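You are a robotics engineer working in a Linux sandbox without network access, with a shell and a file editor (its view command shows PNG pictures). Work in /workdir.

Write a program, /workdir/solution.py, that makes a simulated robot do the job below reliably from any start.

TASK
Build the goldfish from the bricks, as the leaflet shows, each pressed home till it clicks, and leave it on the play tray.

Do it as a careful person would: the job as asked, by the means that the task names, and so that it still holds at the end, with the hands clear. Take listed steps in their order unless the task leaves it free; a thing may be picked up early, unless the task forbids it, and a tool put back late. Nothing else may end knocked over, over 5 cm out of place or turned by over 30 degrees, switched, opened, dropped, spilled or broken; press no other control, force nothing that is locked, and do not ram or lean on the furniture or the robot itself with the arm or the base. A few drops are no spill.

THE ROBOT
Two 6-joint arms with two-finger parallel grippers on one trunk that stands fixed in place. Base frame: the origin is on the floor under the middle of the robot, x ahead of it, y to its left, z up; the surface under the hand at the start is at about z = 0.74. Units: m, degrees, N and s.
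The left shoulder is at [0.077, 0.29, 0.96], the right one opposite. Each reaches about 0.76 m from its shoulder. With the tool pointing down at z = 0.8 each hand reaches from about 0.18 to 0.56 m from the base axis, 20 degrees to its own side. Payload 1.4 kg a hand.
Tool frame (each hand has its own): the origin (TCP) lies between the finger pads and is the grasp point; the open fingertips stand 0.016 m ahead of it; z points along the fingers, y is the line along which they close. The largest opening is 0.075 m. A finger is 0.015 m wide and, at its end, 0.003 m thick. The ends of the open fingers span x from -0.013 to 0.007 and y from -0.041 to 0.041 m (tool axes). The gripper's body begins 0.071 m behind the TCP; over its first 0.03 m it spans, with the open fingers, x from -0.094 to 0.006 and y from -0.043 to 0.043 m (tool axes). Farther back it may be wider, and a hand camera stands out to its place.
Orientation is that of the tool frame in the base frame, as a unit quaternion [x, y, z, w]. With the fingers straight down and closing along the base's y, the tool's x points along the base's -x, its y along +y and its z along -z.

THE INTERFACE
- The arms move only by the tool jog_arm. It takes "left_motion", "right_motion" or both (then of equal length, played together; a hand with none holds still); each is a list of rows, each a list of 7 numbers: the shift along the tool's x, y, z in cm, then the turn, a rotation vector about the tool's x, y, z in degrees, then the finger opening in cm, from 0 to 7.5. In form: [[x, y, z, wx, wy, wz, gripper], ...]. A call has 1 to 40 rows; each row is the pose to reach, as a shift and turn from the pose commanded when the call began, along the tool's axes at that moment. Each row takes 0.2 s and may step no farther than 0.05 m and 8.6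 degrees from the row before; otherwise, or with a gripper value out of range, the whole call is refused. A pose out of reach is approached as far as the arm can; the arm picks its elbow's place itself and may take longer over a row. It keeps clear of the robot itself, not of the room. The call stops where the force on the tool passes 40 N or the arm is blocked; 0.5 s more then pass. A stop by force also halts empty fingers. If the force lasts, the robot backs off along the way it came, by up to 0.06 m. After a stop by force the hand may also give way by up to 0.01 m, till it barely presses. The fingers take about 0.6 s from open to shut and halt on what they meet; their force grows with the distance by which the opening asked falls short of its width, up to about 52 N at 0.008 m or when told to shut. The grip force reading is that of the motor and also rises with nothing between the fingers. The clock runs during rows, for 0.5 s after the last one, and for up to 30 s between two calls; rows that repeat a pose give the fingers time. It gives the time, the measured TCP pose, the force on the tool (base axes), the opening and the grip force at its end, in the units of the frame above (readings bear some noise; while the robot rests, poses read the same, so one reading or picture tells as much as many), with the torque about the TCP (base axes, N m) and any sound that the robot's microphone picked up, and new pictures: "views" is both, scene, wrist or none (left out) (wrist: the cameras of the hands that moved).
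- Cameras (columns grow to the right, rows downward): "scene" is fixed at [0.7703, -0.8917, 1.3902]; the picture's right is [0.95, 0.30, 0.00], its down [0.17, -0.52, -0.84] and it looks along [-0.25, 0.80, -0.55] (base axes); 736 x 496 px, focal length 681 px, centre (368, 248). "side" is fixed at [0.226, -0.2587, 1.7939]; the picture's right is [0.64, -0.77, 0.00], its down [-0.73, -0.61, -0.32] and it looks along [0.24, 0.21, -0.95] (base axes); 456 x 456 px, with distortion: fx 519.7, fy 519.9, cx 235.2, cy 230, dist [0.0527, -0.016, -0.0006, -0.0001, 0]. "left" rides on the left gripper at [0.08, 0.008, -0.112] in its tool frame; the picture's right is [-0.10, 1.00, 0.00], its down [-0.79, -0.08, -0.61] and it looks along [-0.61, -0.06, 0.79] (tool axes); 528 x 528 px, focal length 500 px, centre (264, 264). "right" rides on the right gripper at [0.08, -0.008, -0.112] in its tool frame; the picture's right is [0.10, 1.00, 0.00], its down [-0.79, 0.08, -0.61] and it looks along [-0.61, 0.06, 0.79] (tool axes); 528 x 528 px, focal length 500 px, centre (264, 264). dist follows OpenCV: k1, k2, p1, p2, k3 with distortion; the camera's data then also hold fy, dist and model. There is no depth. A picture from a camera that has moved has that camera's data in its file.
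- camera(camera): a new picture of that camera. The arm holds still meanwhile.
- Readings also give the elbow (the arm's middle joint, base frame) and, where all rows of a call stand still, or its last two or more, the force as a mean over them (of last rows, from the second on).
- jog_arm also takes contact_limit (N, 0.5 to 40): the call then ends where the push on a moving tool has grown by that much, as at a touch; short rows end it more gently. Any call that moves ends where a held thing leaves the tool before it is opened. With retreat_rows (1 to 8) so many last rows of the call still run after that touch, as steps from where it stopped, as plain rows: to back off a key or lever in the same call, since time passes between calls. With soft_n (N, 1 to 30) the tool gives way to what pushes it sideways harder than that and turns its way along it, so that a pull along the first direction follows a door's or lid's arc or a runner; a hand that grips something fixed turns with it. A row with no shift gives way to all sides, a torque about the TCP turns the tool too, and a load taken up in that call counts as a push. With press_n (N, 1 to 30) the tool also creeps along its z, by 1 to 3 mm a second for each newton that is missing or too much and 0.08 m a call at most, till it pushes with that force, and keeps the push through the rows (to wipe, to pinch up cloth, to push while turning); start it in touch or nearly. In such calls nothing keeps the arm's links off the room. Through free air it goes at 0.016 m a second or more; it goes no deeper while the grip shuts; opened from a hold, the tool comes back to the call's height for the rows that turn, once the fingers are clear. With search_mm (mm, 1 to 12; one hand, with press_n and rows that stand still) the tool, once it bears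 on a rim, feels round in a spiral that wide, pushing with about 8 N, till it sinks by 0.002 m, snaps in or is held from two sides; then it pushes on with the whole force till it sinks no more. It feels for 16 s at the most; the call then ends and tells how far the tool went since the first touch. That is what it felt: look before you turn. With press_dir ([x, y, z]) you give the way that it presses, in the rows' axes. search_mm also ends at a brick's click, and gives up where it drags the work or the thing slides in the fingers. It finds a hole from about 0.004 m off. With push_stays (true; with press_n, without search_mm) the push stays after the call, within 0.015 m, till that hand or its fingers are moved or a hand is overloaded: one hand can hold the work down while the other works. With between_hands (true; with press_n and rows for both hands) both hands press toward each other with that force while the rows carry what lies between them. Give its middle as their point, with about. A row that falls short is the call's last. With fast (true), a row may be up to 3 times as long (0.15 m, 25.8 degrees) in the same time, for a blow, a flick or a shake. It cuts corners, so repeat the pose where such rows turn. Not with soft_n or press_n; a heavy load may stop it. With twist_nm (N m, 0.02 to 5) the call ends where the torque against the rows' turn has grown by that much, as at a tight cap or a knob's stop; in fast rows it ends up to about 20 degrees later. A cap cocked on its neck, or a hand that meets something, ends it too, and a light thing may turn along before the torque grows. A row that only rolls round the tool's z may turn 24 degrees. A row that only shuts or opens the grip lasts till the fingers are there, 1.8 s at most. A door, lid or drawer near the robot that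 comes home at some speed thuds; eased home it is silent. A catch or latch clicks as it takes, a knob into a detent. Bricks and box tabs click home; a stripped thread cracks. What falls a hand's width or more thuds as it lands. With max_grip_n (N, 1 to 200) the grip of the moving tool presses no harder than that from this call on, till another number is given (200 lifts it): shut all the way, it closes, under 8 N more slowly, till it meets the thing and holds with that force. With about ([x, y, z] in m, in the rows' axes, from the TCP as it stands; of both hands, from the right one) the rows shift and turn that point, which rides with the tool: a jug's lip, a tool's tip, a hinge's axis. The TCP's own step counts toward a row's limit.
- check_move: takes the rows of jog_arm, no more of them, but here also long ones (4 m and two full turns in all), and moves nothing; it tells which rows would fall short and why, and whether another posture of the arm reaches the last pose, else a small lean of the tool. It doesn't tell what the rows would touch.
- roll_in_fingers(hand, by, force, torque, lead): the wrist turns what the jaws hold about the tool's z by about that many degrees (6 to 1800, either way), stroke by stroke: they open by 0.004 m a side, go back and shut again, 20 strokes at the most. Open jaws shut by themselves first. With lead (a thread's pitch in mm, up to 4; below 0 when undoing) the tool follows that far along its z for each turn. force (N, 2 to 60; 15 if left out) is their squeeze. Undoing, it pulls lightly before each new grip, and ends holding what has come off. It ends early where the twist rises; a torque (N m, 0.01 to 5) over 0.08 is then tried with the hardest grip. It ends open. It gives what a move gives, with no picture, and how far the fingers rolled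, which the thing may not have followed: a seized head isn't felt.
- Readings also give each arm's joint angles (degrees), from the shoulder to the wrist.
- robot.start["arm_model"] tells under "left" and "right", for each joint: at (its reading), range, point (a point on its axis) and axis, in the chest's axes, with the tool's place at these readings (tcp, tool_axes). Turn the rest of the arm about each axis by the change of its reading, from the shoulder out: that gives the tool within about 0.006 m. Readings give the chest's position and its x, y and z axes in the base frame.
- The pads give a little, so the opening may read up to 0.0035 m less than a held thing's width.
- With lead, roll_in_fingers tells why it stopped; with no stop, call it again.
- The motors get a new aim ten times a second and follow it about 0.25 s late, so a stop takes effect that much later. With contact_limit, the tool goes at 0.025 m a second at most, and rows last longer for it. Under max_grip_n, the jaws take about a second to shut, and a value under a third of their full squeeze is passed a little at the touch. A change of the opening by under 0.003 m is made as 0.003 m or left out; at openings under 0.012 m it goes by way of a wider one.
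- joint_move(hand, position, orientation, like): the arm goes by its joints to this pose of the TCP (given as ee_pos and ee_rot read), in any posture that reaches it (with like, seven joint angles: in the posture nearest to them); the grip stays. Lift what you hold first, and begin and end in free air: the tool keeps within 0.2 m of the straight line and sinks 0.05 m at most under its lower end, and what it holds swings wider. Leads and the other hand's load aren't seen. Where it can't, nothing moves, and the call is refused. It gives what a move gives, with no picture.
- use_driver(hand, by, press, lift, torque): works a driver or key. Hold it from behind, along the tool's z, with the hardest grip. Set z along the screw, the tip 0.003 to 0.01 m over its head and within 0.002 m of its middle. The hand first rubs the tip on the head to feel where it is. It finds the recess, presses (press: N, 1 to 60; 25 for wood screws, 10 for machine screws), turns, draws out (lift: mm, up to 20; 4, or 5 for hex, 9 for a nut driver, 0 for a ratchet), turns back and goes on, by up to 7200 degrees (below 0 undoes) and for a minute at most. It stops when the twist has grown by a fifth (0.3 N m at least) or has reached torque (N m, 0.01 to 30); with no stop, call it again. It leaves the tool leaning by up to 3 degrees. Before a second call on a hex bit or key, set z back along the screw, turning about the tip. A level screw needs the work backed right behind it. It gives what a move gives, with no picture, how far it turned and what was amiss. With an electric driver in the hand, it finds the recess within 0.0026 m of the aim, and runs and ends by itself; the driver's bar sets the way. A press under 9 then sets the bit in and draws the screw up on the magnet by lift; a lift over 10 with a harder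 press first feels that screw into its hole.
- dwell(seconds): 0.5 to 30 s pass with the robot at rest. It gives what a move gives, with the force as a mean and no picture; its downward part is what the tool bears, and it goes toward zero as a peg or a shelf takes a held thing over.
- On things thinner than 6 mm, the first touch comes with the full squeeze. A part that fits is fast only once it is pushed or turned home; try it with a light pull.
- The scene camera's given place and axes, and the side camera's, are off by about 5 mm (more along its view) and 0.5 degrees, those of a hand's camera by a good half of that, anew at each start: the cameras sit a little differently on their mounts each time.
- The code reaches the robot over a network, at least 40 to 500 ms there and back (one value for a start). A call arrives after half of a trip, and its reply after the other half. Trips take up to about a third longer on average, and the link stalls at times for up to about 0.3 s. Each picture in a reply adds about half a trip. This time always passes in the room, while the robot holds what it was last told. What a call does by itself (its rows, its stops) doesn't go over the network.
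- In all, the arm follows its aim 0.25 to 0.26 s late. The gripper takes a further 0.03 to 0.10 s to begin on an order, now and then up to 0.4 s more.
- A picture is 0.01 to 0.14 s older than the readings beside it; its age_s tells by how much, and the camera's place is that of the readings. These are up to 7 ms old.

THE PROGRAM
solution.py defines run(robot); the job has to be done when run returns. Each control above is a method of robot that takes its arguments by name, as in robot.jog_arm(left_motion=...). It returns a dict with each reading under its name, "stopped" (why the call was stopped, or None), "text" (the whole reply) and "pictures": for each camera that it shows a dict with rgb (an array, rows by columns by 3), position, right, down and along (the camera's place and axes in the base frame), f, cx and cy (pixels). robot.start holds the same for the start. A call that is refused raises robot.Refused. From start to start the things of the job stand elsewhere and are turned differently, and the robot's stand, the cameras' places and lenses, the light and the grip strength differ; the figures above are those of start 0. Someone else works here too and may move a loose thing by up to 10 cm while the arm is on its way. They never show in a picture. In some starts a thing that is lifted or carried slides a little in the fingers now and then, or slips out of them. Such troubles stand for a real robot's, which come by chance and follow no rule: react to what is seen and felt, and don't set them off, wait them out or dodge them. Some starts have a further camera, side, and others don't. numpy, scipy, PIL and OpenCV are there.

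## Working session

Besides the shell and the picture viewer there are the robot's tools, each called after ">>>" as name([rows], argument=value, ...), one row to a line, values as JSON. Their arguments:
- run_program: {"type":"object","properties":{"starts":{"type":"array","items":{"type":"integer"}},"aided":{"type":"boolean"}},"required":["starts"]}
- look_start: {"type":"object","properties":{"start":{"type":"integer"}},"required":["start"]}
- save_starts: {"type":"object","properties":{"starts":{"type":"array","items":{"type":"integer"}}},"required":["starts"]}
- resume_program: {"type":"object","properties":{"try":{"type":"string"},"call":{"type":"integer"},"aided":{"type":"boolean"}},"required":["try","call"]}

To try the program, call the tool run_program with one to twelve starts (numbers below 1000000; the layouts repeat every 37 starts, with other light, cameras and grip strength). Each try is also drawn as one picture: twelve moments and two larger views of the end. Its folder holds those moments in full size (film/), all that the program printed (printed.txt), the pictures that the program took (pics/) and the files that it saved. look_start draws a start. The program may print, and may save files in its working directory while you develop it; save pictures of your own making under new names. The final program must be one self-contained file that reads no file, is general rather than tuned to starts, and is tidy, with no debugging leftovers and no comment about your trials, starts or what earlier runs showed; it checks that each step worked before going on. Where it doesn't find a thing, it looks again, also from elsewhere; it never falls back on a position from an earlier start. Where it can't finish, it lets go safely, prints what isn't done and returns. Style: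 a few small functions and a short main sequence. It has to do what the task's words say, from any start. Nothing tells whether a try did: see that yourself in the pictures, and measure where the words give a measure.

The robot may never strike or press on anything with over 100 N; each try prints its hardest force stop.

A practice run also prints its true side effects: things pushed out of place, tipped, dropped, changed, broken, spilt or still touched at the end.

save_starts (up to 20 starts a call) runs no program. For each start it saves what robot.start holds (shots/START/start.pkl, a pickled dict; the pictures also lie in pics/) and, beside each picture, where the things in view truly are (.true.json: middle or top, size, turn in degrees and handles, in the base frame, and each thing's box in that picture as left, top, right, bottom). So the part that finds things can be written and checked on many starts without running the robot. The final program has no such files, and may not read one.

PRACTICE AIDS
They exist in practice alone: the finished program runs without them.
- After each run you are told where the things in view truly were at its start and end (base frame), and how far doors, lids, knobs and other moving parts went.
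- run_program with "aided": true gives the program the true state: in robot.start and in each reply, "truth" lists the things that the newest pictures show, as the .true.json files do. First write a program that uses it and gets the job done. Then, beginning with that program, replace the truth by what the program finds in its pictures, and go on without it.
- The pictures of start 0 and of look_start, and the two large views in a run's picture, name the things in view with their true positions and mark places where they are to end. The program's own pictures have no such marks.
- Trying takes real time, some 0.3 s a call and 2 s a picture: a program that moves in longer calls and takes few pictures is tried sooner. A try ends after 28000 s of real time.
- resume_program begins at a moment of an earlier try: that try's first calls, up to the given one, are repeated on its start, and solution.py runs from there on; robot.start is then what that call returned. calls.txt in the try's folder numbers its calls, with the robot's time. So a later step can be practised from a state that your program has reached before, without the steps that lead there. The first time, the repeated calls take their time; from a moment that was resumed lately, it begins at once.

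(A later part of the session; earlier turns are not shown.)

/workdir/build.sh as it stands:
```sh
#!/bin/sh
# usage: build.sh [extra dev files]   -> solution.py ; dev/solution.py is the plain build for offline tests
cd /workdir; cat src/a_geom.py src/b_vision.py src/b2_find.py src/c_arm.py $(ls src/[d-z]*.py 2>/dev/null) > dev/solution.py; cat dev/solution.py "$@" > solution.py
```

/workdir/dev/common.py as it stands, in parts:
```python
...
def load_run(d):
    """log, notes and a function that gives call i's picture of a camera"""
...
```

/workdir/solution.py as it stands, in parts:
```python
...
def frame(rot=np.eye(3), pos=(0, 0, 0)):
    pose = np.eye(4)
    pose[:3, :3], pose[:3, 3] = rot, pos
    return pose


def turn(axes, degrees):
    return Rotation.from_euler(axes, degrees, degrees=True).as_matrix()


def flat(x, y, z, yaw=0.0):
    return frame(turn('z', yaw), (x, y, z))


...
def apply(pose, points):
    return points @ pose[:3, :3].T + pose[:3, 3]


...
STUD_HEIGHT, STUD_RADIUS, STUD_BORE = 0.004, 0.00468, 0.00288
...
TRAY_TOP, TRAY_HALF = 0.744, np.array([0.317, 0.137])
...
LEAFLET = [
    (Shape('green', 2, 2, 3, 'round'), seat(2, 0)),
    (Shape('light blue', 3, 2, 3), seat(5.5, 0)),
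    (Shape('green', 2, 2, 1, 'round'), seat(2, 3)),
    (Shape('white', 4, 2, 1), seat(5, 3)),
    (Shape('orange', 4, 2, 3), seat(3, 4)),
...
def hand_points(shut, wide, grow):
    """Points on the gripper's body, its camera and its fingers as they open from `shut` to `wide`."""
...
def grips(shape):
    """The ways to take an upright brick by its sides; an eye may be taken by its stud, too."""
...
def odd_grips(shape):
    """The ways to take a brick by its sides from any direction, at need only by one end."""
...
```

```bash
cd /workdir && cat src/h_seat.py src/z_main.py
```

```text
# ---------------------------------------------------------------- seating a brick

BLOOM = np.array([0.0003, 0.0003, 0])  # A bright brick seems to lie a little beyond its place.
AIMS = np.array([0, 0, 0, 0.3, -0.3, 0, 0.6, -0.6]) / 1000


class Seating:
    """Brings the held brick onto its studs.

    The arm is exact only across its own plane. So the brick is lined up that way in the air, set on the studs
    a little short of its seat, and drawn along the plane until it sinks in.
    """

    def __init__(self, scene, arm, step):
        self.scene, self.arm, self.step = scene, arm, step
        self.depths, self.contact, self.clicks, self.engaged = [0.0], [], arm.clicks, False
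        self.aim, self.drift, self.urge = 0.0, 0.0, 0
        self.span = norm(step.studs - step.centre, axis=1).max()
        self.over = max(place[2, 3] + shape.height for shape, place in step.near) + 0.018
        self.force = 9 + 2.2 * len(step.studs)

    def tool_at(self, shift):
        return frame(pos=shift) @ self.scene.base @ self.step.place @ inv(self.arm.load.pose)

    def find_seat(self):
        """Hovers over the seat. Rows of studs look alike, so the hand steps aside till an end of the plate shows."""
        arm, scene = self.arm, self.scene
        for aside, lead in ((0, 0.012), (0.035, 0.009), (0.07, 0.006), (-0.04, 0.006), (0.1, 0.005)):
            tool = self.tool_at((self.over + abs(aside)) * UP)
            travel(scene, arm, frame(pos=aside * unit(tool[:3, 0] * (1, 1, 0))) @ tool)
            view = arm.view()
            base, masks = see_model(scene, view, arm.carried()), colour_masks(view, scene.tray)
            here, *beside = (likeness(view, masks, scene.built, base @ hop, arm.carried()) for hop in HOPS)
            if here > max(beside) + lead and scene.merit > SURE and lean_of(base) < 8:
                scene.base = arm.level(base)
                break
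        else:
            raise Trouble("the seat isn't to be made out")
        if leeway(arm.hand, arm.as_read(self.tool_at(0.01 * UP))) < 0.2:
            raise Trouble("the seat is out of reach with this grip")
        if norm((self.tool_at(self.over * UP) - arm.tool())[:3, 3]) > 0.025:
            travel(scene, arm, self.tool_at(self.over * UP))

    def look(self, afresh=False):
        """Finds the brick and its seat. A touch bends the arm, so the plate's pose is kept only from free air."""
        arm, scene, view = self.arm, self.scene, self.arm.view()
        guesses = [arm.tool() @ pose for pose in self.contact]
        base = see_model(scene, view, arm.carried(), guesses)
        moves = [(base - guess)[:3] @ self.step.place[:, 3] @ base[:3, :2] for guess in guesses + [scene.base]]
        if (np.abs(moves) > (0.012, 0.02)).any(1).all():
            raise Trouble("the base plate has moved")
        others = [(shape, base @ place) for shape, place in scene.built[1:]]
        self.brick = follow_load(arm, view, others)
        self.seat, self.ray = base @ self.step.place, unit((self.brick - view.pose)[:3, 3])
        if afresh:
            # Over the pale tray a brick looks too far off, over the dark plate too near, unless it is black.
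            seen = fit(view, alone(self.step.shape), self.brick, HELD, others)[0]
            self.depths = [0.55 * (seen - self.brick)[:3, 3] @ self.ray - 0.0006 * (self.step.shape is EYE)]
        self.measure()
        self.contact = [inv(arm.tool()) @ base] * int(self.gap < STUD_HEIGHT + 0.001)
        scene.base = scene.base if self.contact else base

    def measure(self):
        """The brick against its seat: outward, across, up, the turn, and the gap at its lowest stud."""
        self.depth = np.median(self.depths[-3:])
        self.shift = frame(pos=self.ray * (self.depth - BLOOM * (self.step.shape is not EYE)))
        brick, centre = self.shift @ self.brick, self.step.centre
        self.point, self.turned = apply(brick, centre), yaw_of(inv(self.seat) @ brick)
        self.miss = self.point - apply(self.seat, centre)
        self.out, self.across, self.up = self.arm.axes() @ self.miss
        self.gap = apply(inv(self.seat) @ brick, self.step.studs)[:, 2].min()

    def feel_depth(self, most=0.0025):
        """Resting on the studs, and not on a plate beside them, the brick's height is known, and so its distance."""
        off, clearances = self.gap - STUD_HEIGHT, self.step.ways @ self.seat[:3, :3].T @ self.miss
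        ledge = self.step.shape.height == PLATE and (clearances < 0.0015).any()
        if norm(self.miss[:2]) > 0.0011 and -most < off < (0.001 if ledge else most):
            self.depths += [self.depth - off / self.ray[2]] * (2 if off < 0 else 1)
            self.measure()

    def caught(self):
        return norm(self.miss[:2]) < 0.0015 and self.gap < STUD_HEIGHT - 0.0004

    def come_near(self):
        self.away = self.seat[:3, :3] @ self.step.ways.sum(0)
        self.side = 1 if self.arm.axes()[0] @ self.away > 0 else -1
        shift = 0.003 * self.away + 0.002 * self.side * self.arm.axes()[0]
        heights = [self.over - 0.004] * int(self.up > self.over - 0.012) + [0.011]
        self.arm.move(*[self.tool_at(shift + height * UP) for height in heights], look=True)
        self.look()

    def sound(self):
        """Rests the brick on the studs well off its seat and its neighbours, only to feel its distance."""
        self.come_near()
        for shift in ((0.003 * self.side - self.out, STUD_HEIGHT - 0.002 - self.up), (0, 0)):
            self.arm.bear(self.point, shift, (0, -5))
            self.look()
            self.feel_depth(0.004)
        self.back_off()

    def line_up(self):
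        """In the air, nudges shoulder and wrist joints, each only if what it mainly governs is off."""
        for count in range(9):
            errors = np.array([self.up - 0.009, self.out - 0.0025 * self.side,
                               self.across + self.drift - self.aim, self.turned])
            fine = 0.00022 + 0.00003 * count
            off = np.abs(errors) > (0.0035 if errors[0] < 0 else 0.007, 0.0025 if self.away.any() else 0.006, fine,
                                    np.degrees(fine / (self.span + 1e-6)))
            if not off.any():
                return True
            rates, joints, turns = self.arm.rates(self.point), np.array([1, 3, 4, 5])[off], np.zeros(6)
            turns[joints] = np.linalg.solve(rates[np.ix_(np.array([2, 0, 1, 5])[off], joints)], -errors[off])
            sides = np.where(self.arm.axes() @ self.away @ rates[:3] > 0, 1, -1)
            sides[1] = -1
            self.arm.nudge(turns, sides)
            self.look()
        return False

    def draw_in(self):
        """Sets the brick on the studs, draws it over its seat and presses where it seems to sink in."""
        self.arm.bear(self.point, (0.0018 * self.side - self.out, STUD_HEIGHT - 0.001 - self.up), (0, -3.5))
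        way, pull, passes, before, tried = -self.side, 0.9, 0, np.inf, np.inf
        for _ in range(10):
            self.look()
            self.feel_depth()
            stuck = abs(self.out - before) < max(0.0003, abs(before) / 2)
            close = abs(self.out) < np.interp(pull * stuck, [1.3, 1.8, 2.7], [0.0003, 0.0007, 0.0015])
            if (self.caught() or close and abs(self.across) < 0.001) and abs(self.out - tried) > 0.0002:
                if self.press_home():
                    return True
                tried = self.out
            if way * self.out > 0.0007:
                way, passes = -way, passes + 1
            astray = abs(self.across + self.drift / 2 - self.aim) > 0.0007 + abs(self.drift) / 2
            if astray or self.gap > STUD_HEIGHT + 0.0018 or passes > 1 or pull > 3:
                return False
            before, pull = self.out, pull + 0.45 * stuck
            self.arm.bear(self.point, (way * max(0.0003 - way * self.out, 0.0003), 0), (way * pull, -4))
        return False

    def press(self, force, lean=(0, 0, 0)):
        """Presses the brick down in the middle of its studs, or off that by `lean`; tells whether it has clicked."""
        self.arm.press(self.seat @ inv(self.shift @ self.brick) @ self.arm.tool(),
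                       self.point + self.seat[:3, :3] @ lean, min(force, 2 * self.force, 32))
        self.look()
        return self.arm.clicks > self.clicks

    def press_home(self):
        """Presses, harder as long as the brick is on its way down, and rocks it for its click; tells if it is down."""
        for count in range(4):
            self.engaged = True
            clicked = self.press(self.force + self.urge + 4 * count) and (
                norm(np.cross(self.miss, self.ray)) < 0.001 or norm(self.miss[:2]) < 0.0025 and self.up < 0.0015)
            down = clicked or (self.caught() and self.up < 0.0015)
            self.engaged = down or self.gap < STUD_HEIGHT - 0.0009
            if clicked or (down and count) or not self.engaged:
                break
        for force, lean in product((28, 32), self.step.leans):
            clicked = clicked or (down and self.press(force, lean))
        self.urge += 2
        self.arm.relax()
        return down

    def back_off(self):
        """Lifts the brick off the studs, farther if the arm hangs back; tells whether it came free."""
        start, rise = self.arm.tool(), max(0.014 - self.up, 0.003)
        for extra in (0, 0.005, 0.01):
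            self.arm.move(raised(start, rise + extra), look=True)
            self.look()
            if not self.contact or (self.arm.tool() - start)[2, 3] > 0.7 * rise:
                break
        self.engaged &= bool(self.contact)
        return not self.contact

    def attempt(self):
        """One go at the seat. If it fails, the next allows for how far the brick drifted aside on the studs."""
        self.come_near()
        if self.line_up():
            across, depth = self.across, self.depth
            if self.draw_in():
                return True
            drift = self.across - across - (self.depth - depth) * self.ray @ self.arm.axes()[1]
            self.drift = 0.3 * self.drift + 0.5 * np.clip(drift, -0.001, 0.001)
        puzzled = abs(self.gap - STUD_HEIGHT) > 0.001
        if not self.back_off():
            self.arm.move(self.tool_at(self.up * UP), look=True)
            self.look()
            return self.press_home() or self.caught()
        if puzzled:
            self.sound()
        return False

    def finish(self):
        """Ends with the brick on its studs, as a rule all the way down. One that may stick there isn't pulled up."""
        self.find_seat()
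        self.look(afresh=self.arm.width() > 2.5 * STUD_RADIUS)
        try:
            for self.aim in AIMS:
                if self.attempt():
                    return
            raise Trouble(f"the {self.step.shape.name} didn't go onto its studs")
        except Trouble:
            if not (self.engaged or self.caught()):
                raise


def tamp(job, arm, grip, most):
    """Presses the model down, harder each time, as long as a click is missing and the fingertips keep their place."""
    scene = job.scene
    reach_model(job, arm, grip)
    if grip.width:
        arm.grip(0)
    else:
        out, _, up = arm.axes() @ (scene.base @ grip.pose - arm.tool())[:3, 3]
        arm.bear(apply(arm.tool(), FINGERTIP * UP), (out, up - 0.002), (0, -3))
    tool = arm.tool()

    def slipping():
        base = see_model(scene, arm.view(), guesses=[arm.tool() @ inv(tool) @ scene.base])
        return norm((apply(inv(base) @ arm.tool(), FINGERTIP * UP) - grip.tip)[:2]) > 0.0055

    with suppress(Trouble):
        for force in (LIGHT / 2, LIGHT, FIRM, HARD):
            if force > most or not job.awaits_click() or (force > LIGHT and not grip.width and slipping()):
                break
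            arm.press(tool, apply(tool, FINGERTIP * UP), force)
    arm.relax()
    if grip.width:
        arm.grip(grip.wide)
    arm.move(raised(arm.tool(), 0.035), look=True)


def check_latest(job):
    """Unless its click was heard, the latest brick counts as built in only while it shows at its seat."""
    scene, view = job.scene, job.arm.view()
    scene.base = see_model(scene, view)
    *others, (shape, seat_pose) = [(shape, scene.base @ place) for shape, place in scene.built[1:]]
    pose, merit = fit(view, alone(shape), seat_pose, HELD, others, reach=8)
    off = norm(np.cross(apply(pose - seat_pose, shape.middle), unit((pose - view.pose)[:3, 3])))
    if job.awaits_click() and merit and (merit < 0.42 or off > 0.002):
        scene.built.pop()
        raise Trouble(f"the {shape.name} hasn't stayed on its studs")


def open_presses(job):
    """While a click is missing: arm, grip and force for each uncovered spot, from the latest brick outward."""
    *earlier, latest = job.done()
    others = [press for step in reversed(earlier) for press in step.presses]
    for spot, width, most in latest.presses + sorted(others, key=lambda press: abs(press[0][0] - latest.place[0, 3])):
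        route = job.awaits_click() and tamping_route(job.scene, spot, width)
        if route:
            yield *route, most


def make_fast(job):
    """Presses on the model till every brick has clicked. Clicks that stay away are tried for again near the end."""
    check_latest(job)
    job.excused, spots = (job.excused, 4) if len(job.left_to_do()) > 1 else (0, 7)
    for limit in (FIRM, HARD):
        for count, (arm, grip, most) in zip(range(spots), open_presses(job)):
            tamp(job, arm, grip, min(most, limit))
            if count == 0:
                check_latest(job)
    job.excused = job.unclicked()


# ---------------------------------------------------------------- the job

PATIENCE, LONGEST = 20, 7200


def fetch(job, step):
    """Picks up the step's brick with a grip that suits its seat, moving it elsewhere first if need be."""
    scene = job.scene
    bricks = [brick for brick in scene.loose if brick.shape is step.shape]
    if not bricks:
        raise Trouble(f"no loose {step.shape.name} is to be seen")
    brick = min(bricks, key=lambda brick: (not brick.astray(), direct_costs(scene, step, brick.pose).min()))
    for _ in range(4):
        job.spot = brick.pose[:3, 3]
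        route = lean_of(brick.pose) < 20 and direct_route(scene, step, brick, brick.pose)
        if route:
            grip = route[1]
            return take(job, brick, route, lambda tool: grip.by_stud or step.suits(tool, grip.width))
        route, stop = (None, None) if brick.astray() else detour(scene, step, brick)
        step.balks += not (route or brick.astray())
        if not route and (brick.astray() or step.balks > 1):
            route = rescue_route(scene, brick) or make_room(job, brick)
        if not route:
            scene.loose = [other for other in scene.loose if norm((other.pose - brick.pose)[:3, 3]) > 0.09]
            raise Trouble(f"the {step.shape.name} can't be fetched from where it seems to lie")
        arm = take(job, brick, route)
        brick = put_down(scene, arm, parking_place(scene, arm) if stop is None else stop)
    raise Trouble(f"the {step.shape.name} can't be brought to its seat")


def lay_out(job):
    if not job.scene.loose:
        survey(job)
    shift_plate(job)


def add_brick(job, step):
    if step in job.left_to_do():
        if min(seat_costs(arm, step, job.scene.base).min() for arm in job.arms) > 6:
            shift_plate(job)
        arm = fetch(job, step)
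        Seating(job.scene, arm, step).finish()
        job.scene.built.append((step.shape, step.place))
        let_go(job.scene, arm)
    make_fast(job)


def free_hand(job):
    """Lifts the hand clear, finds the model anew and sets down what the hand holds."""
    scene, arm = job.scene, job.arm
    if arm.load and arm.width() > 0.004:
        arm.move(raised(arm.tool(), 0.03))
    else:
        let_go(scene, arm)
    try:
        locate_model(job, arm)
    finally:
        if arm.load:
            put_down(scene, arm, parking_place(scene, arm))


def recover(job, doubtful):
    """Frees the hand and finds things anew. Only a brick that stays missing or in doubt is taken to have tumbled."""
    near, job.arm.adrift = [job.arm.tool()[:3, 3], job.spot], True
    free_hand(job)
    job.scene.loose = [brick for brick in job.scene.loose if not brick.astray()]
    if missing(job, 0):
        survey(job, near)
    for shape in set(job.wanted()[:1]) & set(missing(job, 0.7 * doubtful)):
        survey(job, near, shape)
    shift_plate(job)


def persist(job, action, *details):
    """Carries an action out, starting over after each setback; tells whether it worked in the end."""
    for setbacks in range(PATIENCE):
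        if job.arm.reply['clock'] > LONGEST:
            break
        try:
            if setbacks and job.ready:
                recover(job, doubtful=setbacks % 2 == 0)
            action(job, *details)
            return True
        except (Trouble, job.robot.Refused) as trouble:
            print(f"Setback: {trouble}")
    return False


def withdraw(job):
    """Sets down what is still held and takes the hand away from the work."""
    for _ in range(3):
        with suppress(Trouble, job.robot.Refused):
            if job.arm.load or job.arm.opening == 0:
                free_hand(job)
            return travel(job.scene, job.arm, resting(job.arm.hand), WIDEST, look=False)


def run(robot):
    job = Job(robot)
    going = persist(job, prepare) and persist(job, lay_out)
    while going and job.left_to_do():
        going = persist(job, add_brick, job.next_step())
    if job.scene:
        withdraw(job)
    if job.left_to_do():
        print("Not done; still to be fitted:", ', '.join(shape.name for shape in job.wanted()))
    elif job.unclicked() > 0:
        print(f"All bricks are in place and pressed down; clicks not heard: {job.unclicked()}.")
    else:
        print("The goldfish is built.")
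```

```bash
cd /workdir && ls runs | tail -20; cat dev/adopt.py dev/flip.py; cut -c1-220 runs/054_start792/trace.txt | head -120
```

```text
048_start749
049_start777
049_start778
049_start782
049_start784
049_start788
049_start790
049_start792
049_start797
049_start800
049_start803
049_start806
049_start809
050_start777
050_start792
050_start797
051_start784
052_start803
053_start803
054_start792
def adopt(robot, count):
    """dev only: a job for the middle of an untraced try, from the truth"""
    robot.start = {**robot.start, 'pictures': {c: robot.camera(camera=c)['pictures'][c] for c in ('left', 'right', 'scene')}}
    job = Job(robot)
    for arm in job.arms:
        arm.reset(); arm.grip(WIDEST)
        arm.glide([arm.joints_for(raised(arm.tool(), max(0.93 - arm.tool()[2, 3], 0))), arm.joints_for(resting(arm.hand))], WIDEST, look=True)
        arm.mount = calibrate(View(arm.reply['pictures'][arm.hand]), arm.reading(), arm.width())[0]
    T = {t['name']: t for t in robot.camera(camera='scene')['truth']}
    b = T['blue base plate']; base = flat(*b['centre'][:2], TRAY_TOP, b['yaw'])
    other = np.array(T['orange two-by-four building plate']['centre'])
    base = min(spins(BASE, base), key=lambda p: apply(inv(p), other)[0])
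    tray = find_tray(job.overview())[0]; tray[:2, 3] = T['play tray']['top'][:2]
    sc = job.scene = Scene(job.arms, tray, base); sc.built = alone(BASE) + LEAFLET[:count]
    for arm in job.arms:
        sc.base = base; arm.offset += (base - locate_model(job, arm))[:3, 3]
    sc.base = base; job.ready = True; job.arms[0].clicks = count
    return job
def hear(arm): return ' '.join(l[7:] for l in arm.reply['text'].splitlines() if l.startswith('heard'))
def _run(robot):
    global TIPPING
    job = adopt(robot, 8); sc = job.scene; shape = LEAFLET[8][0]; survey(job)
    def true_plate():
        return next((t for t in robot.camera(camera='scene')['truth'] if t['name'] == 'orange two-by-three building plate'), None)
    leans = iter([62, 69, 62, 69, 65, 72, 65, 72, 62, 62, 62, 62, 62, 62])
    t = true_plate()
    for trial in range(13):
        sc.loose = [b for b in sc.loose if b.shape is not shape]
        if not t: break
        over = t['tilt'] > 120; turnover = frame(turn('x', 180), (0, 0, shape.height + STUD_HEIGHT))
        brick = Brick(shape, flat(*t['centre'][:2], TRAY_TOP, t['yaw']) @ (turnover if over else np.eye(4))); sc.loose.append(brick)
        try:
            if over: TIPPING = (next(leans),); route = rescue_route(sc, brick)
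            else:
                TIPPING = (70,); opts = [g for g in grips(shape) if g.tilt > 40 and norm(g.tip[:2]) < .001]; route = ferry_route(sc, brick, opts, brick.pose)
            if not route: print('no route'); break
            arm = take(job, brick, route)
            if not over: arm.load.pose = arm.load.pose @ turnover
            pose = parking_place(sc, arm); n = len(robot.log)
            print('over' if over else 'up  ', 'grip', route[1].yaw, route[1].tilt, 'lean', round(lean_of(pose)), 'drop', round(1e3 * (apply(pose, shape.corners)[:, 2].min() - TRAY_TOP)), end=' ')
            travel(sc, arm, raised(pose @ inv(arm.load.pose), 0.03)); arm.move(raised(pose @ inv(arm.load.pose), -0.004)); let_go(sc, arm)
            print([l for r in robot.log[n:] for l in r[2]['text'].splitlines() if l.startswith('heard')], end=' ')
        except Trouble as e:
            print(e, end=' '); pose = brick.pose; job.arm.adrift = True
            with suppress(Trouble): free_hand(job)
        travel(sc, job.arm, resting(job.arm.hand), WIDEST, look=False)
        t = true_plate(); print('->', t and (t['tilt'], 'off', round(1e3 * norm((t['centre'] - pose[:3, 3])[:2]))))
6 mount [  84.05    8.74 -116.74  -28.59  -31.24   91.87] 0.88
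9 mount [  77.47   -7.45 -107.19  -30.26  -27.58   81.05] 0.84
11 tray [520. -16. 744. -94.   0.] 0.73
12 find_model [465.8 -29.7 754.4  90.5   2.1] 0.6
12 level left [ 1.34  1.58 -2.5 ] [ 0.    0.   -4.49] [456.3 -26.4 744.   88.    0. ]
15 find_model [453.3 -27.6 737.   89.4   2.7] 0.61
15 level right [-0.66 -2.64 -1.42] [0.   0.   2.55] [458.8 -26.7 744.   88.    0. ]
16 noted right 2 of 9 [('orange 2x3 plate', 0.62)]
17 noted right 3 of 9 [('orange 2x3 plate', 0.62)]
18 noted right 8 of 9 [('orange 2x3 plate', 0.62)]
21 noted left 8 of 9 [('orange 2x3 plate', 0.62)]
22 noted left 8 of 9 [('orange 2x3 plate', 0.62)]
23 noted left 8 of 9 [('orange 2x3 plate', 0.62)]
24 noted left 8 of 9 [('orange 2x3 plate', 0.62)]
25 noted left 8 of 9 [('orange 2x3 plate', 0.62)]
28 noted right 8 of 9 [('orange 2x3 plate', 0.62)]
29 noted right 8 of 9 [('orange 2x3 plate', 0.62)]
30 noted right 8 of 9 [('orange 2x3 plate', 0.62)]
33 noted left 8 of 9 [('orange 2x3 plate', 0.62)]
34 noted left 9 of 9 [('orange 2x3 plate', 0.62)]
35   rescue
35  take orange 2x3 plate left yaw -90 tilt -143 tip [0.   4.81 9.58] at [530.   96.  754.4  49.  180. ]
36   see orange 2x3 plate [-1.89  2.54 -1.33 -0.45 -0.33  0.36] 0.19
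37   see orange 2x3 plate [ 0.13 -0.94  0.1   0.01 -0.27  0.28] 0.66
38   see orange 2x3 plate [ 2.49 -1.18 -0.01  0.19  0.06 -0.25] 0.66
39   see orange 2x3 plate [ 0.52  0.29  0.21 -0.17  0.01  0.05] 0.64
40   see orange 2x3 plate [-1.6   0.18  0.01  0.07 -0.07 -0.07] 0.65
41   see orange 2x3 plate [-1.54  0.65 -0.17  0.03  0.04  0.14] 0.65
42   see orange 2x3 plate [ 0.23  0.02  0.03  0.01  0.11 -0.13] 0.66
42 TROUBLE in straddle the fingers didn't get round the brick
46 find_model [457.3 -30.4 750.2  88.4   1.9] 0.62
46 level left [ 1.98  3.41 -2.53] [ 0.74  5.42 -8.06] [455.4 -25.9 744.   88.4   0. ]
48   rescue
48  take orange 2x3 plate left yaw -90 tilt -143 tip [0.   4.81 9.58] at [530.   96.  754.4  49.  180. ]
49   see orange 2x3 plate [-1.71  0.76  2.27  1.37 -0.4   0.44] 0.19
50   see orange 2x3 plate [-0.62  0.71 -0.01  0.24  0.02  0.21] 0.65
51   see orange 2x3 plate [ 0.46 -0.07  0.23 -0.07 -0.01 -0.18] 0.67
52   see orange 2x3 plate [ 0.03  0.11  0.31 -0.   -0.05  0.08] 0.65
53   see orange 2x3 plate [ 0.94 -0.2  -0.31  0.08 -0.05  0.05] 0.67
54   see orange 2x3 plate [-0.84  0.33  0.06 -0.1   0.05 -0.11] 0.64
55   see orange 2x3 plate [ 0.8  -0.47  0.09  0.05 -0.03 -0.04] 0.65
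55 TROUBLE in straddle the fingers didn't get round the brick
59 find_model [453.2 -12.5 734.3  88.2   2.6] 0.6
59 level left [ 1.04  0.96 -2.54] [ 0.74  5.42 -4.32] [458.  -17.6 744.   88.2   0. ]
61   rescue
61  take orange 2x3 plate left yaw -90 tilt -143 tip [0.   4.81 9.58] at [530.   96.  754.4  49.  180. ]
62   see orange 2x3 plate [-1.79  3.25 -1.81 -1.07 -0.47  0.51] 0.17
63   see orange 2x3 plate [ 0.04 -1.28  0.11 -0.04 -0.14  0.06] 0.67
64   see orange 2x3 plate [ 0.11 -0.26  0.31  0.01  0.03 -0.02] 0.66
65   see orange 2x3 plate [ 1.75 -0.68  0.02 -0.03 -0.05 -0.16] 0.65
66   see orange 2x3 plate [ 0.96 -0.02 -0.16  0.15  0.05 -0.13] 0.65
67   see orange 2x3 plate [-0.37 -0.06  0.14  0.01 -0.07  0.15] 0.67
68   see orange 2x3 plate [ 0.03 -0.05  0.07  0.11  0.   -0.01] 0.67
68 TROUBLE in straddle the fingers didn't get round the brick
72 find_model [458.8 -24.7 746.3  88.3   1.2] 0.62
72 level left [ 0.97  2.14 -2.56] [ 0.74  5.42 -4.32] [456.3 -23.  744.   88.3   0. ]
74   rescue
74  take orange 2x3 plate left yaw -90 tilt -143 tip [0.   4.81 9.58] at [530.   96.  754.4  49.  180. ]
75   see orange 2x3 plate [-2.02  2.41 -1.92 -0.1  -0.83  0.31] 0.19
76   see orange 2x3 plate [ 1.06 -0.67  0.29  0.03 -0.19  0.23] 0.68
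77   see orange 2x3 plate [ 2.03 -0.93 -0.07  0.17 -0.   -0.2 ] 0.66
78   see orange 2x3 plate [ 0.13 -0.04  0.37 -0.08 -0.1   0.17] 0.67
79   see orange 2x3 plate [-0.79  0.05 -0.07  0.03  0.08 -0.13] 0.65
80   see orange 2x3 plate [-1.12  0.74  0.38 -0.02  0.05  0.03] 0.65
81   see orange 2x3 plate [-1.12  0.33  0.02  0.03 -0.09  0.14] 0.64
81 TROUBLE in straddle the fingers didn't get round the brick
85 find_model [456.2 -23.2 744.   88.3   0. ] 0.62
85 level left [ 1.    2.12 -2.56] [ 0.74  5.42 -4.35] [456.3 -23.2 744.   88.3   0. ]
87   rescue
87  take orange 2x3 plate left yaw -90 tilt -135 tip [ -0.   -10.75   3.2 ] at [531.   96.  754.4  49.  180. ]
88   see orange 2x3 plate [-3.04  1.25 -2.93 -0.2  -1.15  0.66] 0.16
89   see orange 2x3 plate [ 3.08 -1.56 -0.15  0.46 -0.22 -0.39] 0.64
89   straddled [-0.15 -2.2  -0.94  0.03 -0.24  0.06]
91     load [-2.79  1.39 -0.65  0.5   0.34  0.44] 0.66
91   held [-0.08  1.64  0.66  0.87  0.22  0.25] 0.66 0.0467
```

```bash
cd /workdir && cat dev/tr.sh; cat dev/tap.py | head -40; ls runs/054_start792 runs/054_start792/pics | head -40; sed -n 285,300p runs/054_start792/calls.txt | cut -c1-260
```

```text
#!/bin/sh
awk -v a=$2 -v b=$3 '$1+0>=a && $1+0<=b' /workdir/runs/$1/trace.txt | sed 's/  */ /g; s/\[ /[/g' | cut -c1-150


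import pickle, time, traceback
class Tap:
    """dev only: records every call"""
    def __init__(s, robot):
        s._r, s.start, s.Refused, s.t0 = robot, robot.start, robot.Refused, time.time()
        s.log = [('start', {}, s.slim(robot.start), 0, 0)]; s.notes = []
    def slim(s, r):
        return {**r, 'pictures': {k: {a: b for a, b in p.items() if a != 'rgb'} for k, p in (r.get('pictures') or {}).items()}}
    def __getattr__(s, name):
        def call(**kw):
            t = time.time(); r = getattr(s._r, name)(**kw); s.log.append((name, kw, s.slim(r), t - s.t0, time.time() - t)); return r
        return call
    def note(s, *a): s.notes.append((len(s.log) - 1,) + a)
    def save(s):
        pickle.dump((s.log, s.notes), open('log.pkl', 'wb'))
        print('real time', round(time.time() - s.t0), 'in calls', round(sum(l[4] for l in s.log)), 'calls', len(s.log), 'pictures', sum(len(l[2]['pictures']) for l in s.log), 'clock', s.log[-1][2].get('clock'))
np.set_printoptions(precision=2, suppress=True, linewidth=170)
def mm(T): 
    e = untwist(T); return np.r_[e[:3] * 1000, np.degrees(e[3:])]
def extra(r): return [l for l in r['text'].split('\n') if not l.startswith(('left_', 'right_', 'chest', 'clock', 'left joints', 'right joints'))], r['stopped']
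runs/054_start792:
calls.txt
film
film.png
log.pkl
pics
printed.txt
solution.py
trace.txt

runs/054_start792/pics:
301_left.json
301_left.png
302_left.json
302_left.png
303_right.json
303_right.png
304_scene.json
304_scene.png
307_left.json
307_left.png
310_right.json
310_right.png
311_scene.json
311_scene.png
312_scene.json
312_scene.png
313_left.json
313_left.png
316_right.json
316_right.png
317_right.json
317_right.png
318_right.json
318_right.png
319_right.json
319_right.png
323_left.json
323_left.png
324_left.json
285 814.9 s joint_move
286 818.9 s jog_arm
287 824.0 s jog_arm
288 824.6 s camera
289 829.1 s jog_arm
290 831.6 s jog_arm
291 834.3 s jog_arm
292 837.1 s jog_arm
293 839.8 s jog_arm
294 842.5 s jog_arm
295 845.3 s jog_arm
296 847.0 s jog_arm
297 848.8 s jog_arm
298 850.0 s joint_move
299 853.1 s jog_arm
300 860.0 s jog_arm
```

```bash
cd /workdir && cat dev/trace.py dev/show.py dev/contact.py
```

```text
import sys as _sys, copy as _copy
_G = globals(); _R = {}
def say(*a): print(len(_R['r'].log) - 1, *a, flush=True, file=_R['f'])
def _wrap(owner, name, after=None, before=None):
    f = owner[name] if isinstance(owner, dict) else getattr(owner, name)
    def g(*a, **k):
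        if before: before(*a, **k)
        try: r = f(*a, **k)
        except Trouble as e:
            if not getattr(e, 'told', 0): e.told = 1; say('TROUBLE in', name, e)
            raise
        if after: after(r, *a, **k)
        return r
    if isinstance(owner, dict): owner[name] = g
    else: setattr(owner, name, g)
def xy(p): return None if p is None else np.r_[p[:3, 3] * 1000, yaw_of(p), lean_of(p)].round(1)
def _state(job):
    sc = job.scene; sh = [s for s, _ in LEAFLET]
    if sc is None: return None
    return dict(tray=sc.tray, base=sc.base, built=[(sh.index(s), p) for s, p in sc.built[1:]], loose=[(sh.index(b.shape), b.pose, b.score) for b in sc.loose], hand=job.arm and job.arm.hand, merit=sc.merit,
                arms={a.hand: dict(error=a.error, offset=a.offset.copy(), mount=a.mount, command=a.command, opening=a.opening, clicks=a.clicks, lags=a.lags.copy(), load=a.load and (sh.index(a.load.shape), a.load.pose, a.load.score)) for a in job.arms})
def _note(tag): _R['r'].note(tag, _state(_R['job']))
_wrap(Job, '__init__', lambda r, job, robot: _R.update(job=job))
_wrap(Arm, 'view', lambda r, a: _note('view'))
_wrap(Arm, 'play', lambda r, a, *x, **k: [say('   ', l) for l in extra(a.reply)[0] if not l.startswith('stops so')])
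_wrap(Arm, 'level', lambda r, a, *x: say('level', a.hand, mm(frame(a.error))[3:], a.offset * 1e3, xy(r)))
_wrap(_G, 'fit', lambda r, *a, **k: _R.update(merit=round(r[1], 2), off=round(1000 * norm(np.cross(apply(r[0] - a[2], a[1][0][0].middle), unit((r[0] - a[0].pose)[:3, 3]))), 2)))
_wrap(_G, 'calibrate', lambda r, *a: say('mount', mm(r[0]), round(r[1], 2)))
_wrap(_G, 'find_tray', lambda r, *a: say('tray', xy(r[0]), round(r[1], 2)))
_wrap(_G, 'find_model', lambda r, *a: say('find_model', xy(r[0]), round(r[1], 2)))
_wrap(_G, 'note_bricks', lambda r, job, *a, **k: say('noted', job.arm.hand, len(job.scene.loose), 'of', len(job.left_to_do()), [(b.shape.name, round(float(b.score), 2)) for b in job.scene.loose if b.score < .68]))
_wrap(_G, 'see_brick', lambda r, sc, v, b, pose, wide: say('  see', b.shape.name, mm(inv(pose) @ r), _R['merit']))
_wrap(_G, 'see_model'); _wrap(_G, 'see_load', lambda r, a, *x: say('    load', mm(inv(_R['lp']) @ a.load.pose), round(a.load.score, 2)), lambda a, *x: _R.update(lp=a.load.pose)); _wrap(_G, 'recover', None, lambda j, **k: (_note('recover'), say('RECOVER'))); _wrap(_G, 'fetch'); _wrap(_G, 'travel')
_wrap(_G, 'straddle', lambda r, sc, a, grip, *x: say('  straddled', mm(inv(grip.pose) @ inv(r) @ a.tool())))
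_wrap(_G, 'take', lambda a, job, b, route, *x: say('  held', mm(route[1].pose @ a.load.pose), round(a.load.score, 2), a.width()),
      lambda job, b, route, *x: say(' take', b.shape.name, route[0].hand, 'yaw', round(yaw_of(route[1].pose @ flat(0, 0, 0, 90)) - 90), 'tilt', route[1].tilt, 'tip', route[1].tip * 1000, 'at', xy(route[2])))
_wrap(_G, 'put_down', None, lambda sc, a, pose, *x: say(' put_down', xy(pose)))
_wrap(_G, 'shift_plate', lambda r, job, *a: say('plate', xy(job.scene.base)))
_wrap(_G, 'add_brick', lambda r, job, st: say('DONE', len(job.scene.built) - 1, 'unclicked', job.unclicked(), 'merit', round(job.scene.merit, 2), 'clock', job.arm.reply['clock'], 'real', round(time.time() - _R['r'].t0)),
      lambda job, st: (_note('step'), say('STEP', len(job.scene.built), st.shape.name)))
def _look(r, s, *a, **k):
    say('   ', _sys._getframe(2).f_code.co_name.replace('press', 'press_h')[:7].ljust(7), np.array([s.out * 1e3, s.across * 1e3, s.up * 1e3, s.gap * 1e3, s.turned, lean_of(inv(s.seat) @ s.brick)]), 'd', round(s.depth * 1e3, 2), 'm', round(s.arm.load.score, 2), round(s.scene.merit, 2), 'F', (s.arm.reply.get(s.arm.hand + '_mean force') or s.arm.value('ft_force'))[2])
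_wrap(Seating, 'look', _look)
_wrap(Seating, 'come_near', lambda r, s: say('  attempt aim', round(s.aim * 1e3, 1), round(s.drift * 1e3, 2), 'away', s.arm.axes() @ s.away, 'side', s.side, 'q', s.arm.joints().round()))
_wrap(_G, 'tamp', lambda r, job, a, g, most: say(' tamped', (g.tip[:2] / PITCH + (5, 3)).round(1), round(g.tip[2] * 1000), 'clasp' if g.width else 'tip', most, 'unclicked', job.unclicked()))
_wrap(_G, 'feel_for_stud', lambda r, a: say('  felt', a.width()))
_wrap(_G, 'rescue_route', lambda r, *a: say('  rescue')); _wrap(_G, 'make_room', None, lambda *a: say('MAKE ROOM')); _wrap(_G, 'prepare'); _wrap(_G, 'check_latest', lambda r, job: say('  checked', _R['merit'], _R['off'], job.unclicked())); _wrap(Seating, 'find_seat'); _wrap(_G, 'free_hand')
_wrap(_G, 'note_stray', lambda r, job, v, s: say('strays', [(b.shape.name, round(float(b.score), 2), xy(b.pose)) for b in job.scene.loose if b.astray() or b.score < .7]))
_run = run
def run(robot):
    robot = _R['r'] = Tap(robot); _R['f'] = open('trace.txt', 'w')
    try: _run(robot)
    except Exception: traceback.print_exc(file=_sys.stdout)
    finally: robot.save(); print('BUILT', _R['job'].scene and len(_R['job'].scene.built) - 1)
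"""show.py run:call[:k] ... draws the refitted model and the load"""
from common import *
import solution as S
from solution import *
t=[]; Rs={}
args=[a for a in sys.argv[1:] if ':' in a]; plain='-p' in sys.argv; crop='-c' in sys.argv
for arg in args:
    run,calls=arg.split(':'); R=Rs.get(run) or Rs.setdefault(run,load_run(run))
    for i in map(int,calls.split(',')):
        try: v,sc,a=replay(R,i)
        except IndexError:
            c=list(R[0][i][2]['pictures'])[0]; v=View(R[2](i,c)); v.rgb=cv2.resize(v.rgb,(528,400)) if c=='scene' else v.rgb; sc=None
        items=[]
        if not plain and sc:
            p,me=fit_model(v,colour_masks(v,sc.tray),sc.built,sc.base,a.carried()); p,me=max((p,me*1.1),find_model(v,sc.tray,sc.built,sc.base,a.carried()),key=merit_of)
            items=[(sc.built,p,(255,255,0),a.carried())]*(me>0)+[(alone(s),q,(0,255,0)) for s,q in a.carried()]
        im=draw(v,items,(132,90,396,290) if crop else (0,0,528,400),2 if crop else 1,1.4)
        t.append(cv2.putText(im,f'{run[-3:]}:{i}',(4,16),0,.5,(255,255,255),1))
sheet(t,3 if len(t)>4 or len(t)==3 else 2)
import sys,glob,cv2,numpy as np,os
run=sys.argv[1]; a,b=int(sys.argv[2]),int(sys.argv[3]); cols=int(sys.argv[4]) if len(sys.argv)>4 else 6
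w=1500//cols
fs=[f for f in sorted(glob.glob(f'/workdir/runs/{run}/pics/*.png')) if a<=int(os.path.basename(f).split('_')[0])<=b]
t=[]
for f in fs:
    im=cv2.imread(f)
    if im.shape[0]==528: im=im[:420]
    im=cv2.resize(im,(w,int(w*420/528)),interpolation=cv2.INTER_AREA)
    t.append(cv2.putText(im,os.path.basename(f)[:5],(3,14),0,.5,(255,255,255),1))
while len(t)%cols: t.append(np.zeros_like(t[0]))
cv2.imwrite('/workdir/dev/contact.png',np.vstack([np.hstack(t[i:i+cols]) for i in range(0,len(t),cols)]))
print(len(fs))
```

```bash
cd /workdir && ls runs/054_start792/pics/*.png | sed 's/.*\///' | tr '\n' ' '; python dev/contact.py 054_start792 336 352 4
```

```text
301_left.png 302_left.png 303_right.png 304_scene.png 307_left.png 310_right.png 311_scene.png 312_scene.png 313_left.png 316_right.png 317_right.png 318_right.png 319_right.png 323_left.png 324_left.png 325_left.png 326_left.png 327_left.png 330_right.png 332_right.png 333_right.png 336_left.png 337_left.png 338_scene.png 339_left.png 340_left.png 341_left.png 342_left.png 343_left.png 344_left.png 345_left.png 347_left.png 349_left.png 351_scene.png 352_left.png 353_left.png 354_left.png 355_left.png 356_left.png 357_left.png 358_left.png 360_left.png 362_left.png 364_scene.png 365_left.png 366_left.png 367_left.png 368_left.png 369_left.png 370_left.png 371_left.png 373_left.png 375_left.png 377_scene.png 378_left.png 379_left.png 380_left.png 381_left.png 382_left.png 383_left.png 384_left.png 386_left.png 388_left.png 390_scene.png 391_left.png 392_left.png 394_left.png 395_left.png 398_left.png 400_scene.png 14
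```

View /workdir/dev/contact.png

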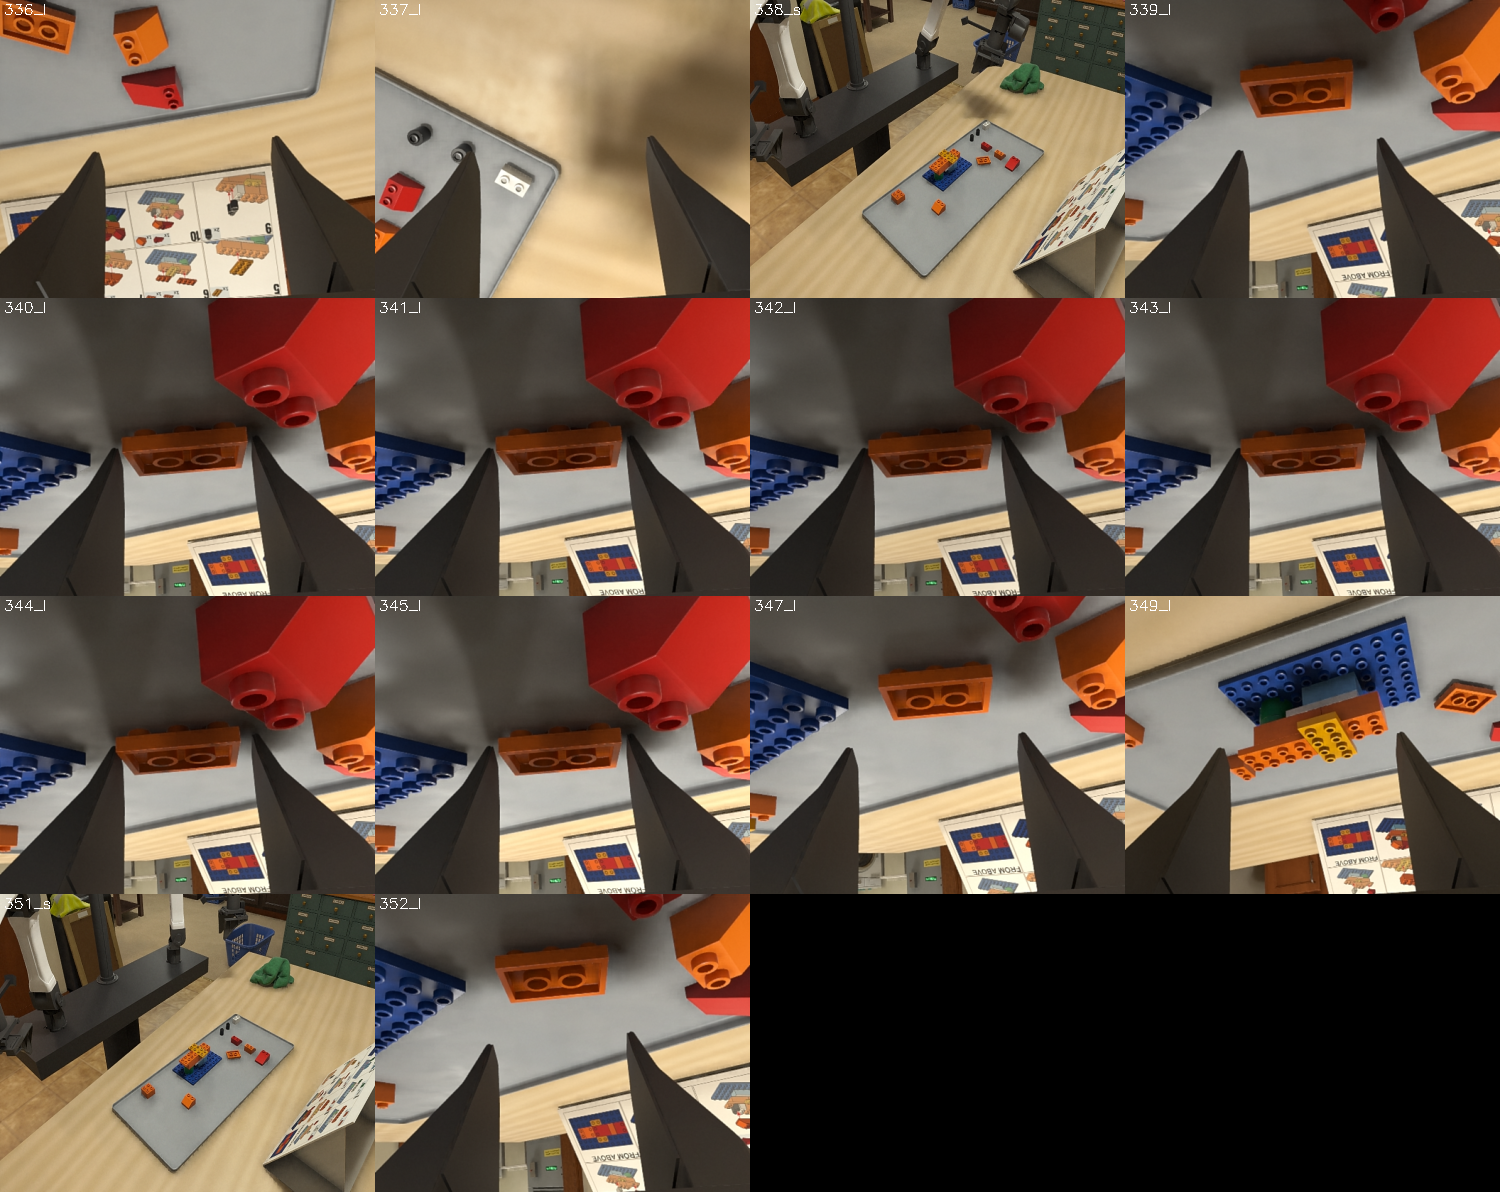

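```bash
cd /workdir && ./build.sh && cd dev && cat common.py | head -60; cat > e111.py <<'E'
from common import *
import solution as S
from solution import *
R=load_run('054_start792'); shape=LEAFLET[8][0]
g=[g for g in odd_grips(shape) if g.tilt==-143 and abs(g.tip[1]-.00481)<1e-4 and abs(g.tip[2]-.00958)<1e-4]
print([(x.yaw,x.tip) for x in g]); g=g[0]
turnover = frame(turn('x', 180), (0, 0, shape.height + STUD_HEIGHT))
p=flat(.53,.096,TRAY_TOP,49)@turnover
print('lowest hand point', (apply(p@g.pose,hand_points(g.width,g.wide,0.0))[:,2].min()-TRAY_TOP)*1e3,(apply(p@g.pose,hand_points(g.width,g.wide,0.002))[:,2].min()-TRAY_TOP)*1e3)
for sh in dict.fromkeys(s for s,_ in LEAFLET):
    low=[apply(x.pose,hand_points(x.width,x.wide,0.002))[:,2].min()*1e3 for x in grips(sh)]
    print(sh.name, round(min(low),1))
E
python e111.py
```

```text
import sys; sys.path.insert(0,'/workdir/dev')
import pickle, json, glob, os, time, cv2, numpy as np
np.set_printoptions(precision=2, suppress=True, linewidth=190)
NAMES={'blue base plate':'blue 6x10 plate','light blue two-by-three brick':'light blue 2x3 brick','green round brick':'green 2x2 round brick','white two-by-four building plate':'white 2x4 plate','green round plate':'green 2x2 round plate','orange two-by-four brick':'orange 2x4 brick','orange two-by-three brick':'orange 2x3 brick','yellow two-by-four building plate':'yellow 2x4 plate','orange two-by-three building plate':'orange 2x3 plate','orange two-by-four building plate':'orange 2x4 plate','orange two-by-two brick':'orange 2x2 brick','orange two-by-two sloped brick':'orange 2x2 sloped brick','red two-by-two sloped brick':'red 2x2 sloped brick','white one-by-two brick':'white 1x2 brick','black round brick':'black 1x1 round brick'}
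def start(s): return pickle.load(open(f'/workdir/shots/{s}/start.pkl','rb'))
def truth(s):
    T={}
    for f in glob.glob(f'/workdir/shots/{s}/pics/*.true.json'):
        for t in json.load(open(f))['things']: T[NAMES.get(t['name'],t['name'])]=t
    return T
SHOTS=sorted(int(d) for d in os.listdir('/workdir/shots'))
def sheet(tiles,n,path='/workdir/dev/v.png'):
    tiles=list(tiles); tiles+=[tiles[0]*0]*(-len(tiles)%n)
    cv2.imwrite(path,np.vstack([np.hstack(tiles[i:i+n]) for i in range(0,len(tiles),n)])[...,::-1])
def load_run(d):
    """log, notes and a function that gives call i's picture of a camera"""
    d=glob.glob(f'/workdir/runs/{d}')[0]
    log,notes=pickle.load(open(d+'/log.pkl','rb')); index={}
    for f in sorted(glob.glob(d+'/pics/*.json')):
        j=json.load(open(f))
        if 'position' in j: index[(f.split('_')[-1][:-5],tuple(j['position']),j.get('age_s'))]=f[:-5]+'.png'
    def pic(i,c):
        p=dict(log[i][2]['pictures'][c]); p['rgb']=cv2.imread(index[(c,tuple(p['position']),p.get('age_s'))])[...,::-1]; return p
    return log,notes,pic
def replay(d,i):
    """view, scene and load (shape, world pose) as they were when call i's picture was first looked at"""
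    import solution as S
    log,notes,pic=load_run(d) if isinstance(d,str) else d
    st=[n for n in notes if n[0]==i and n[1]=='view'][0][2]; h=st['hand']; A=st['arms'][h]
    class R: start=log[i][2]
    arms=[S.Arm(R,x) for x in S.HANDS]
    for a in arms: B=st['arms'][a.hand]; a.error,a.mount,a.offset=B['error'],B['mount'],B.get('offset',a.offset)
    a=arms[S.HANDS.index(h)]; a.reply={**log[i][2],'pictures':{h:pic(i,h)}}
    sc=S.Scene(arms,st['tray'],st['base']); sc.loose=[S.Brick(S.LEAFLET[k][0],p,s) for k,p,s in st['loose']]; sc.merit=st.get('merit',.6)
    sc.built=S.alone(S.BASE)+(S.LEAFLET[:st['built']-1] if isinstance(st['built'],int) else [(S.LEAFLET[k][0],p) for k,p in st['built']])
    a.load=A['load'] and S.Brick(S.LEAFLET[A['load'][0]][0],*A['load'][1:])
    return a.view(),sc,a
def draw(v,items,box=None,k=2,gain=1):
    """items: (parts, pose, colour[, others])"""
    import solution as S
    x0,y0,x1,y1=box or (0,0,528,400)
    im=cv2.resize(np.uint8(255*(v.rgb[y0:y1,x0:x1]/255)**(1/gain)),None,fx=k,fy=k,interpolation=cv2.INTER_CUBIC)
    for parts,pose,col,*o in items:
        e=S.visible_edges(v,parts,pose,*o)
        for p in ((v.show(S.apply(pose,e[:,:3]))-(x0,y0)+.5)*k-.5).round().astype(int):
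            if 0<=p[0]<im.shape[1] and 0<=p[1]<im.shape[0]: im[p[1],p[0]]=col
    return im
[(270, array([0.  , 0.  , 0.01]))]
lowest hand point -2.7945162594797957 -3.9981463057838784
green 2x2 round brick 5.5
light blue 2x3 brick 5.5
green 2x2 round plate -0.3
white 2x4 plate -0.3
orange 2x4 brick 5.5
orange 2x3 brick 5.5
yellow 2x4 plate -0.3
orange 2x4 plate -0.3
orange 2x3 plate -0.3
orange 2x2 sloped brick -0.3
orange 2x2 brick 5.5
red 2x2 sloped brick -0.3
white 1x2 brick 5.5
black 1x1 round brick 5.5
red 2x3 sloped brick -0.3
```

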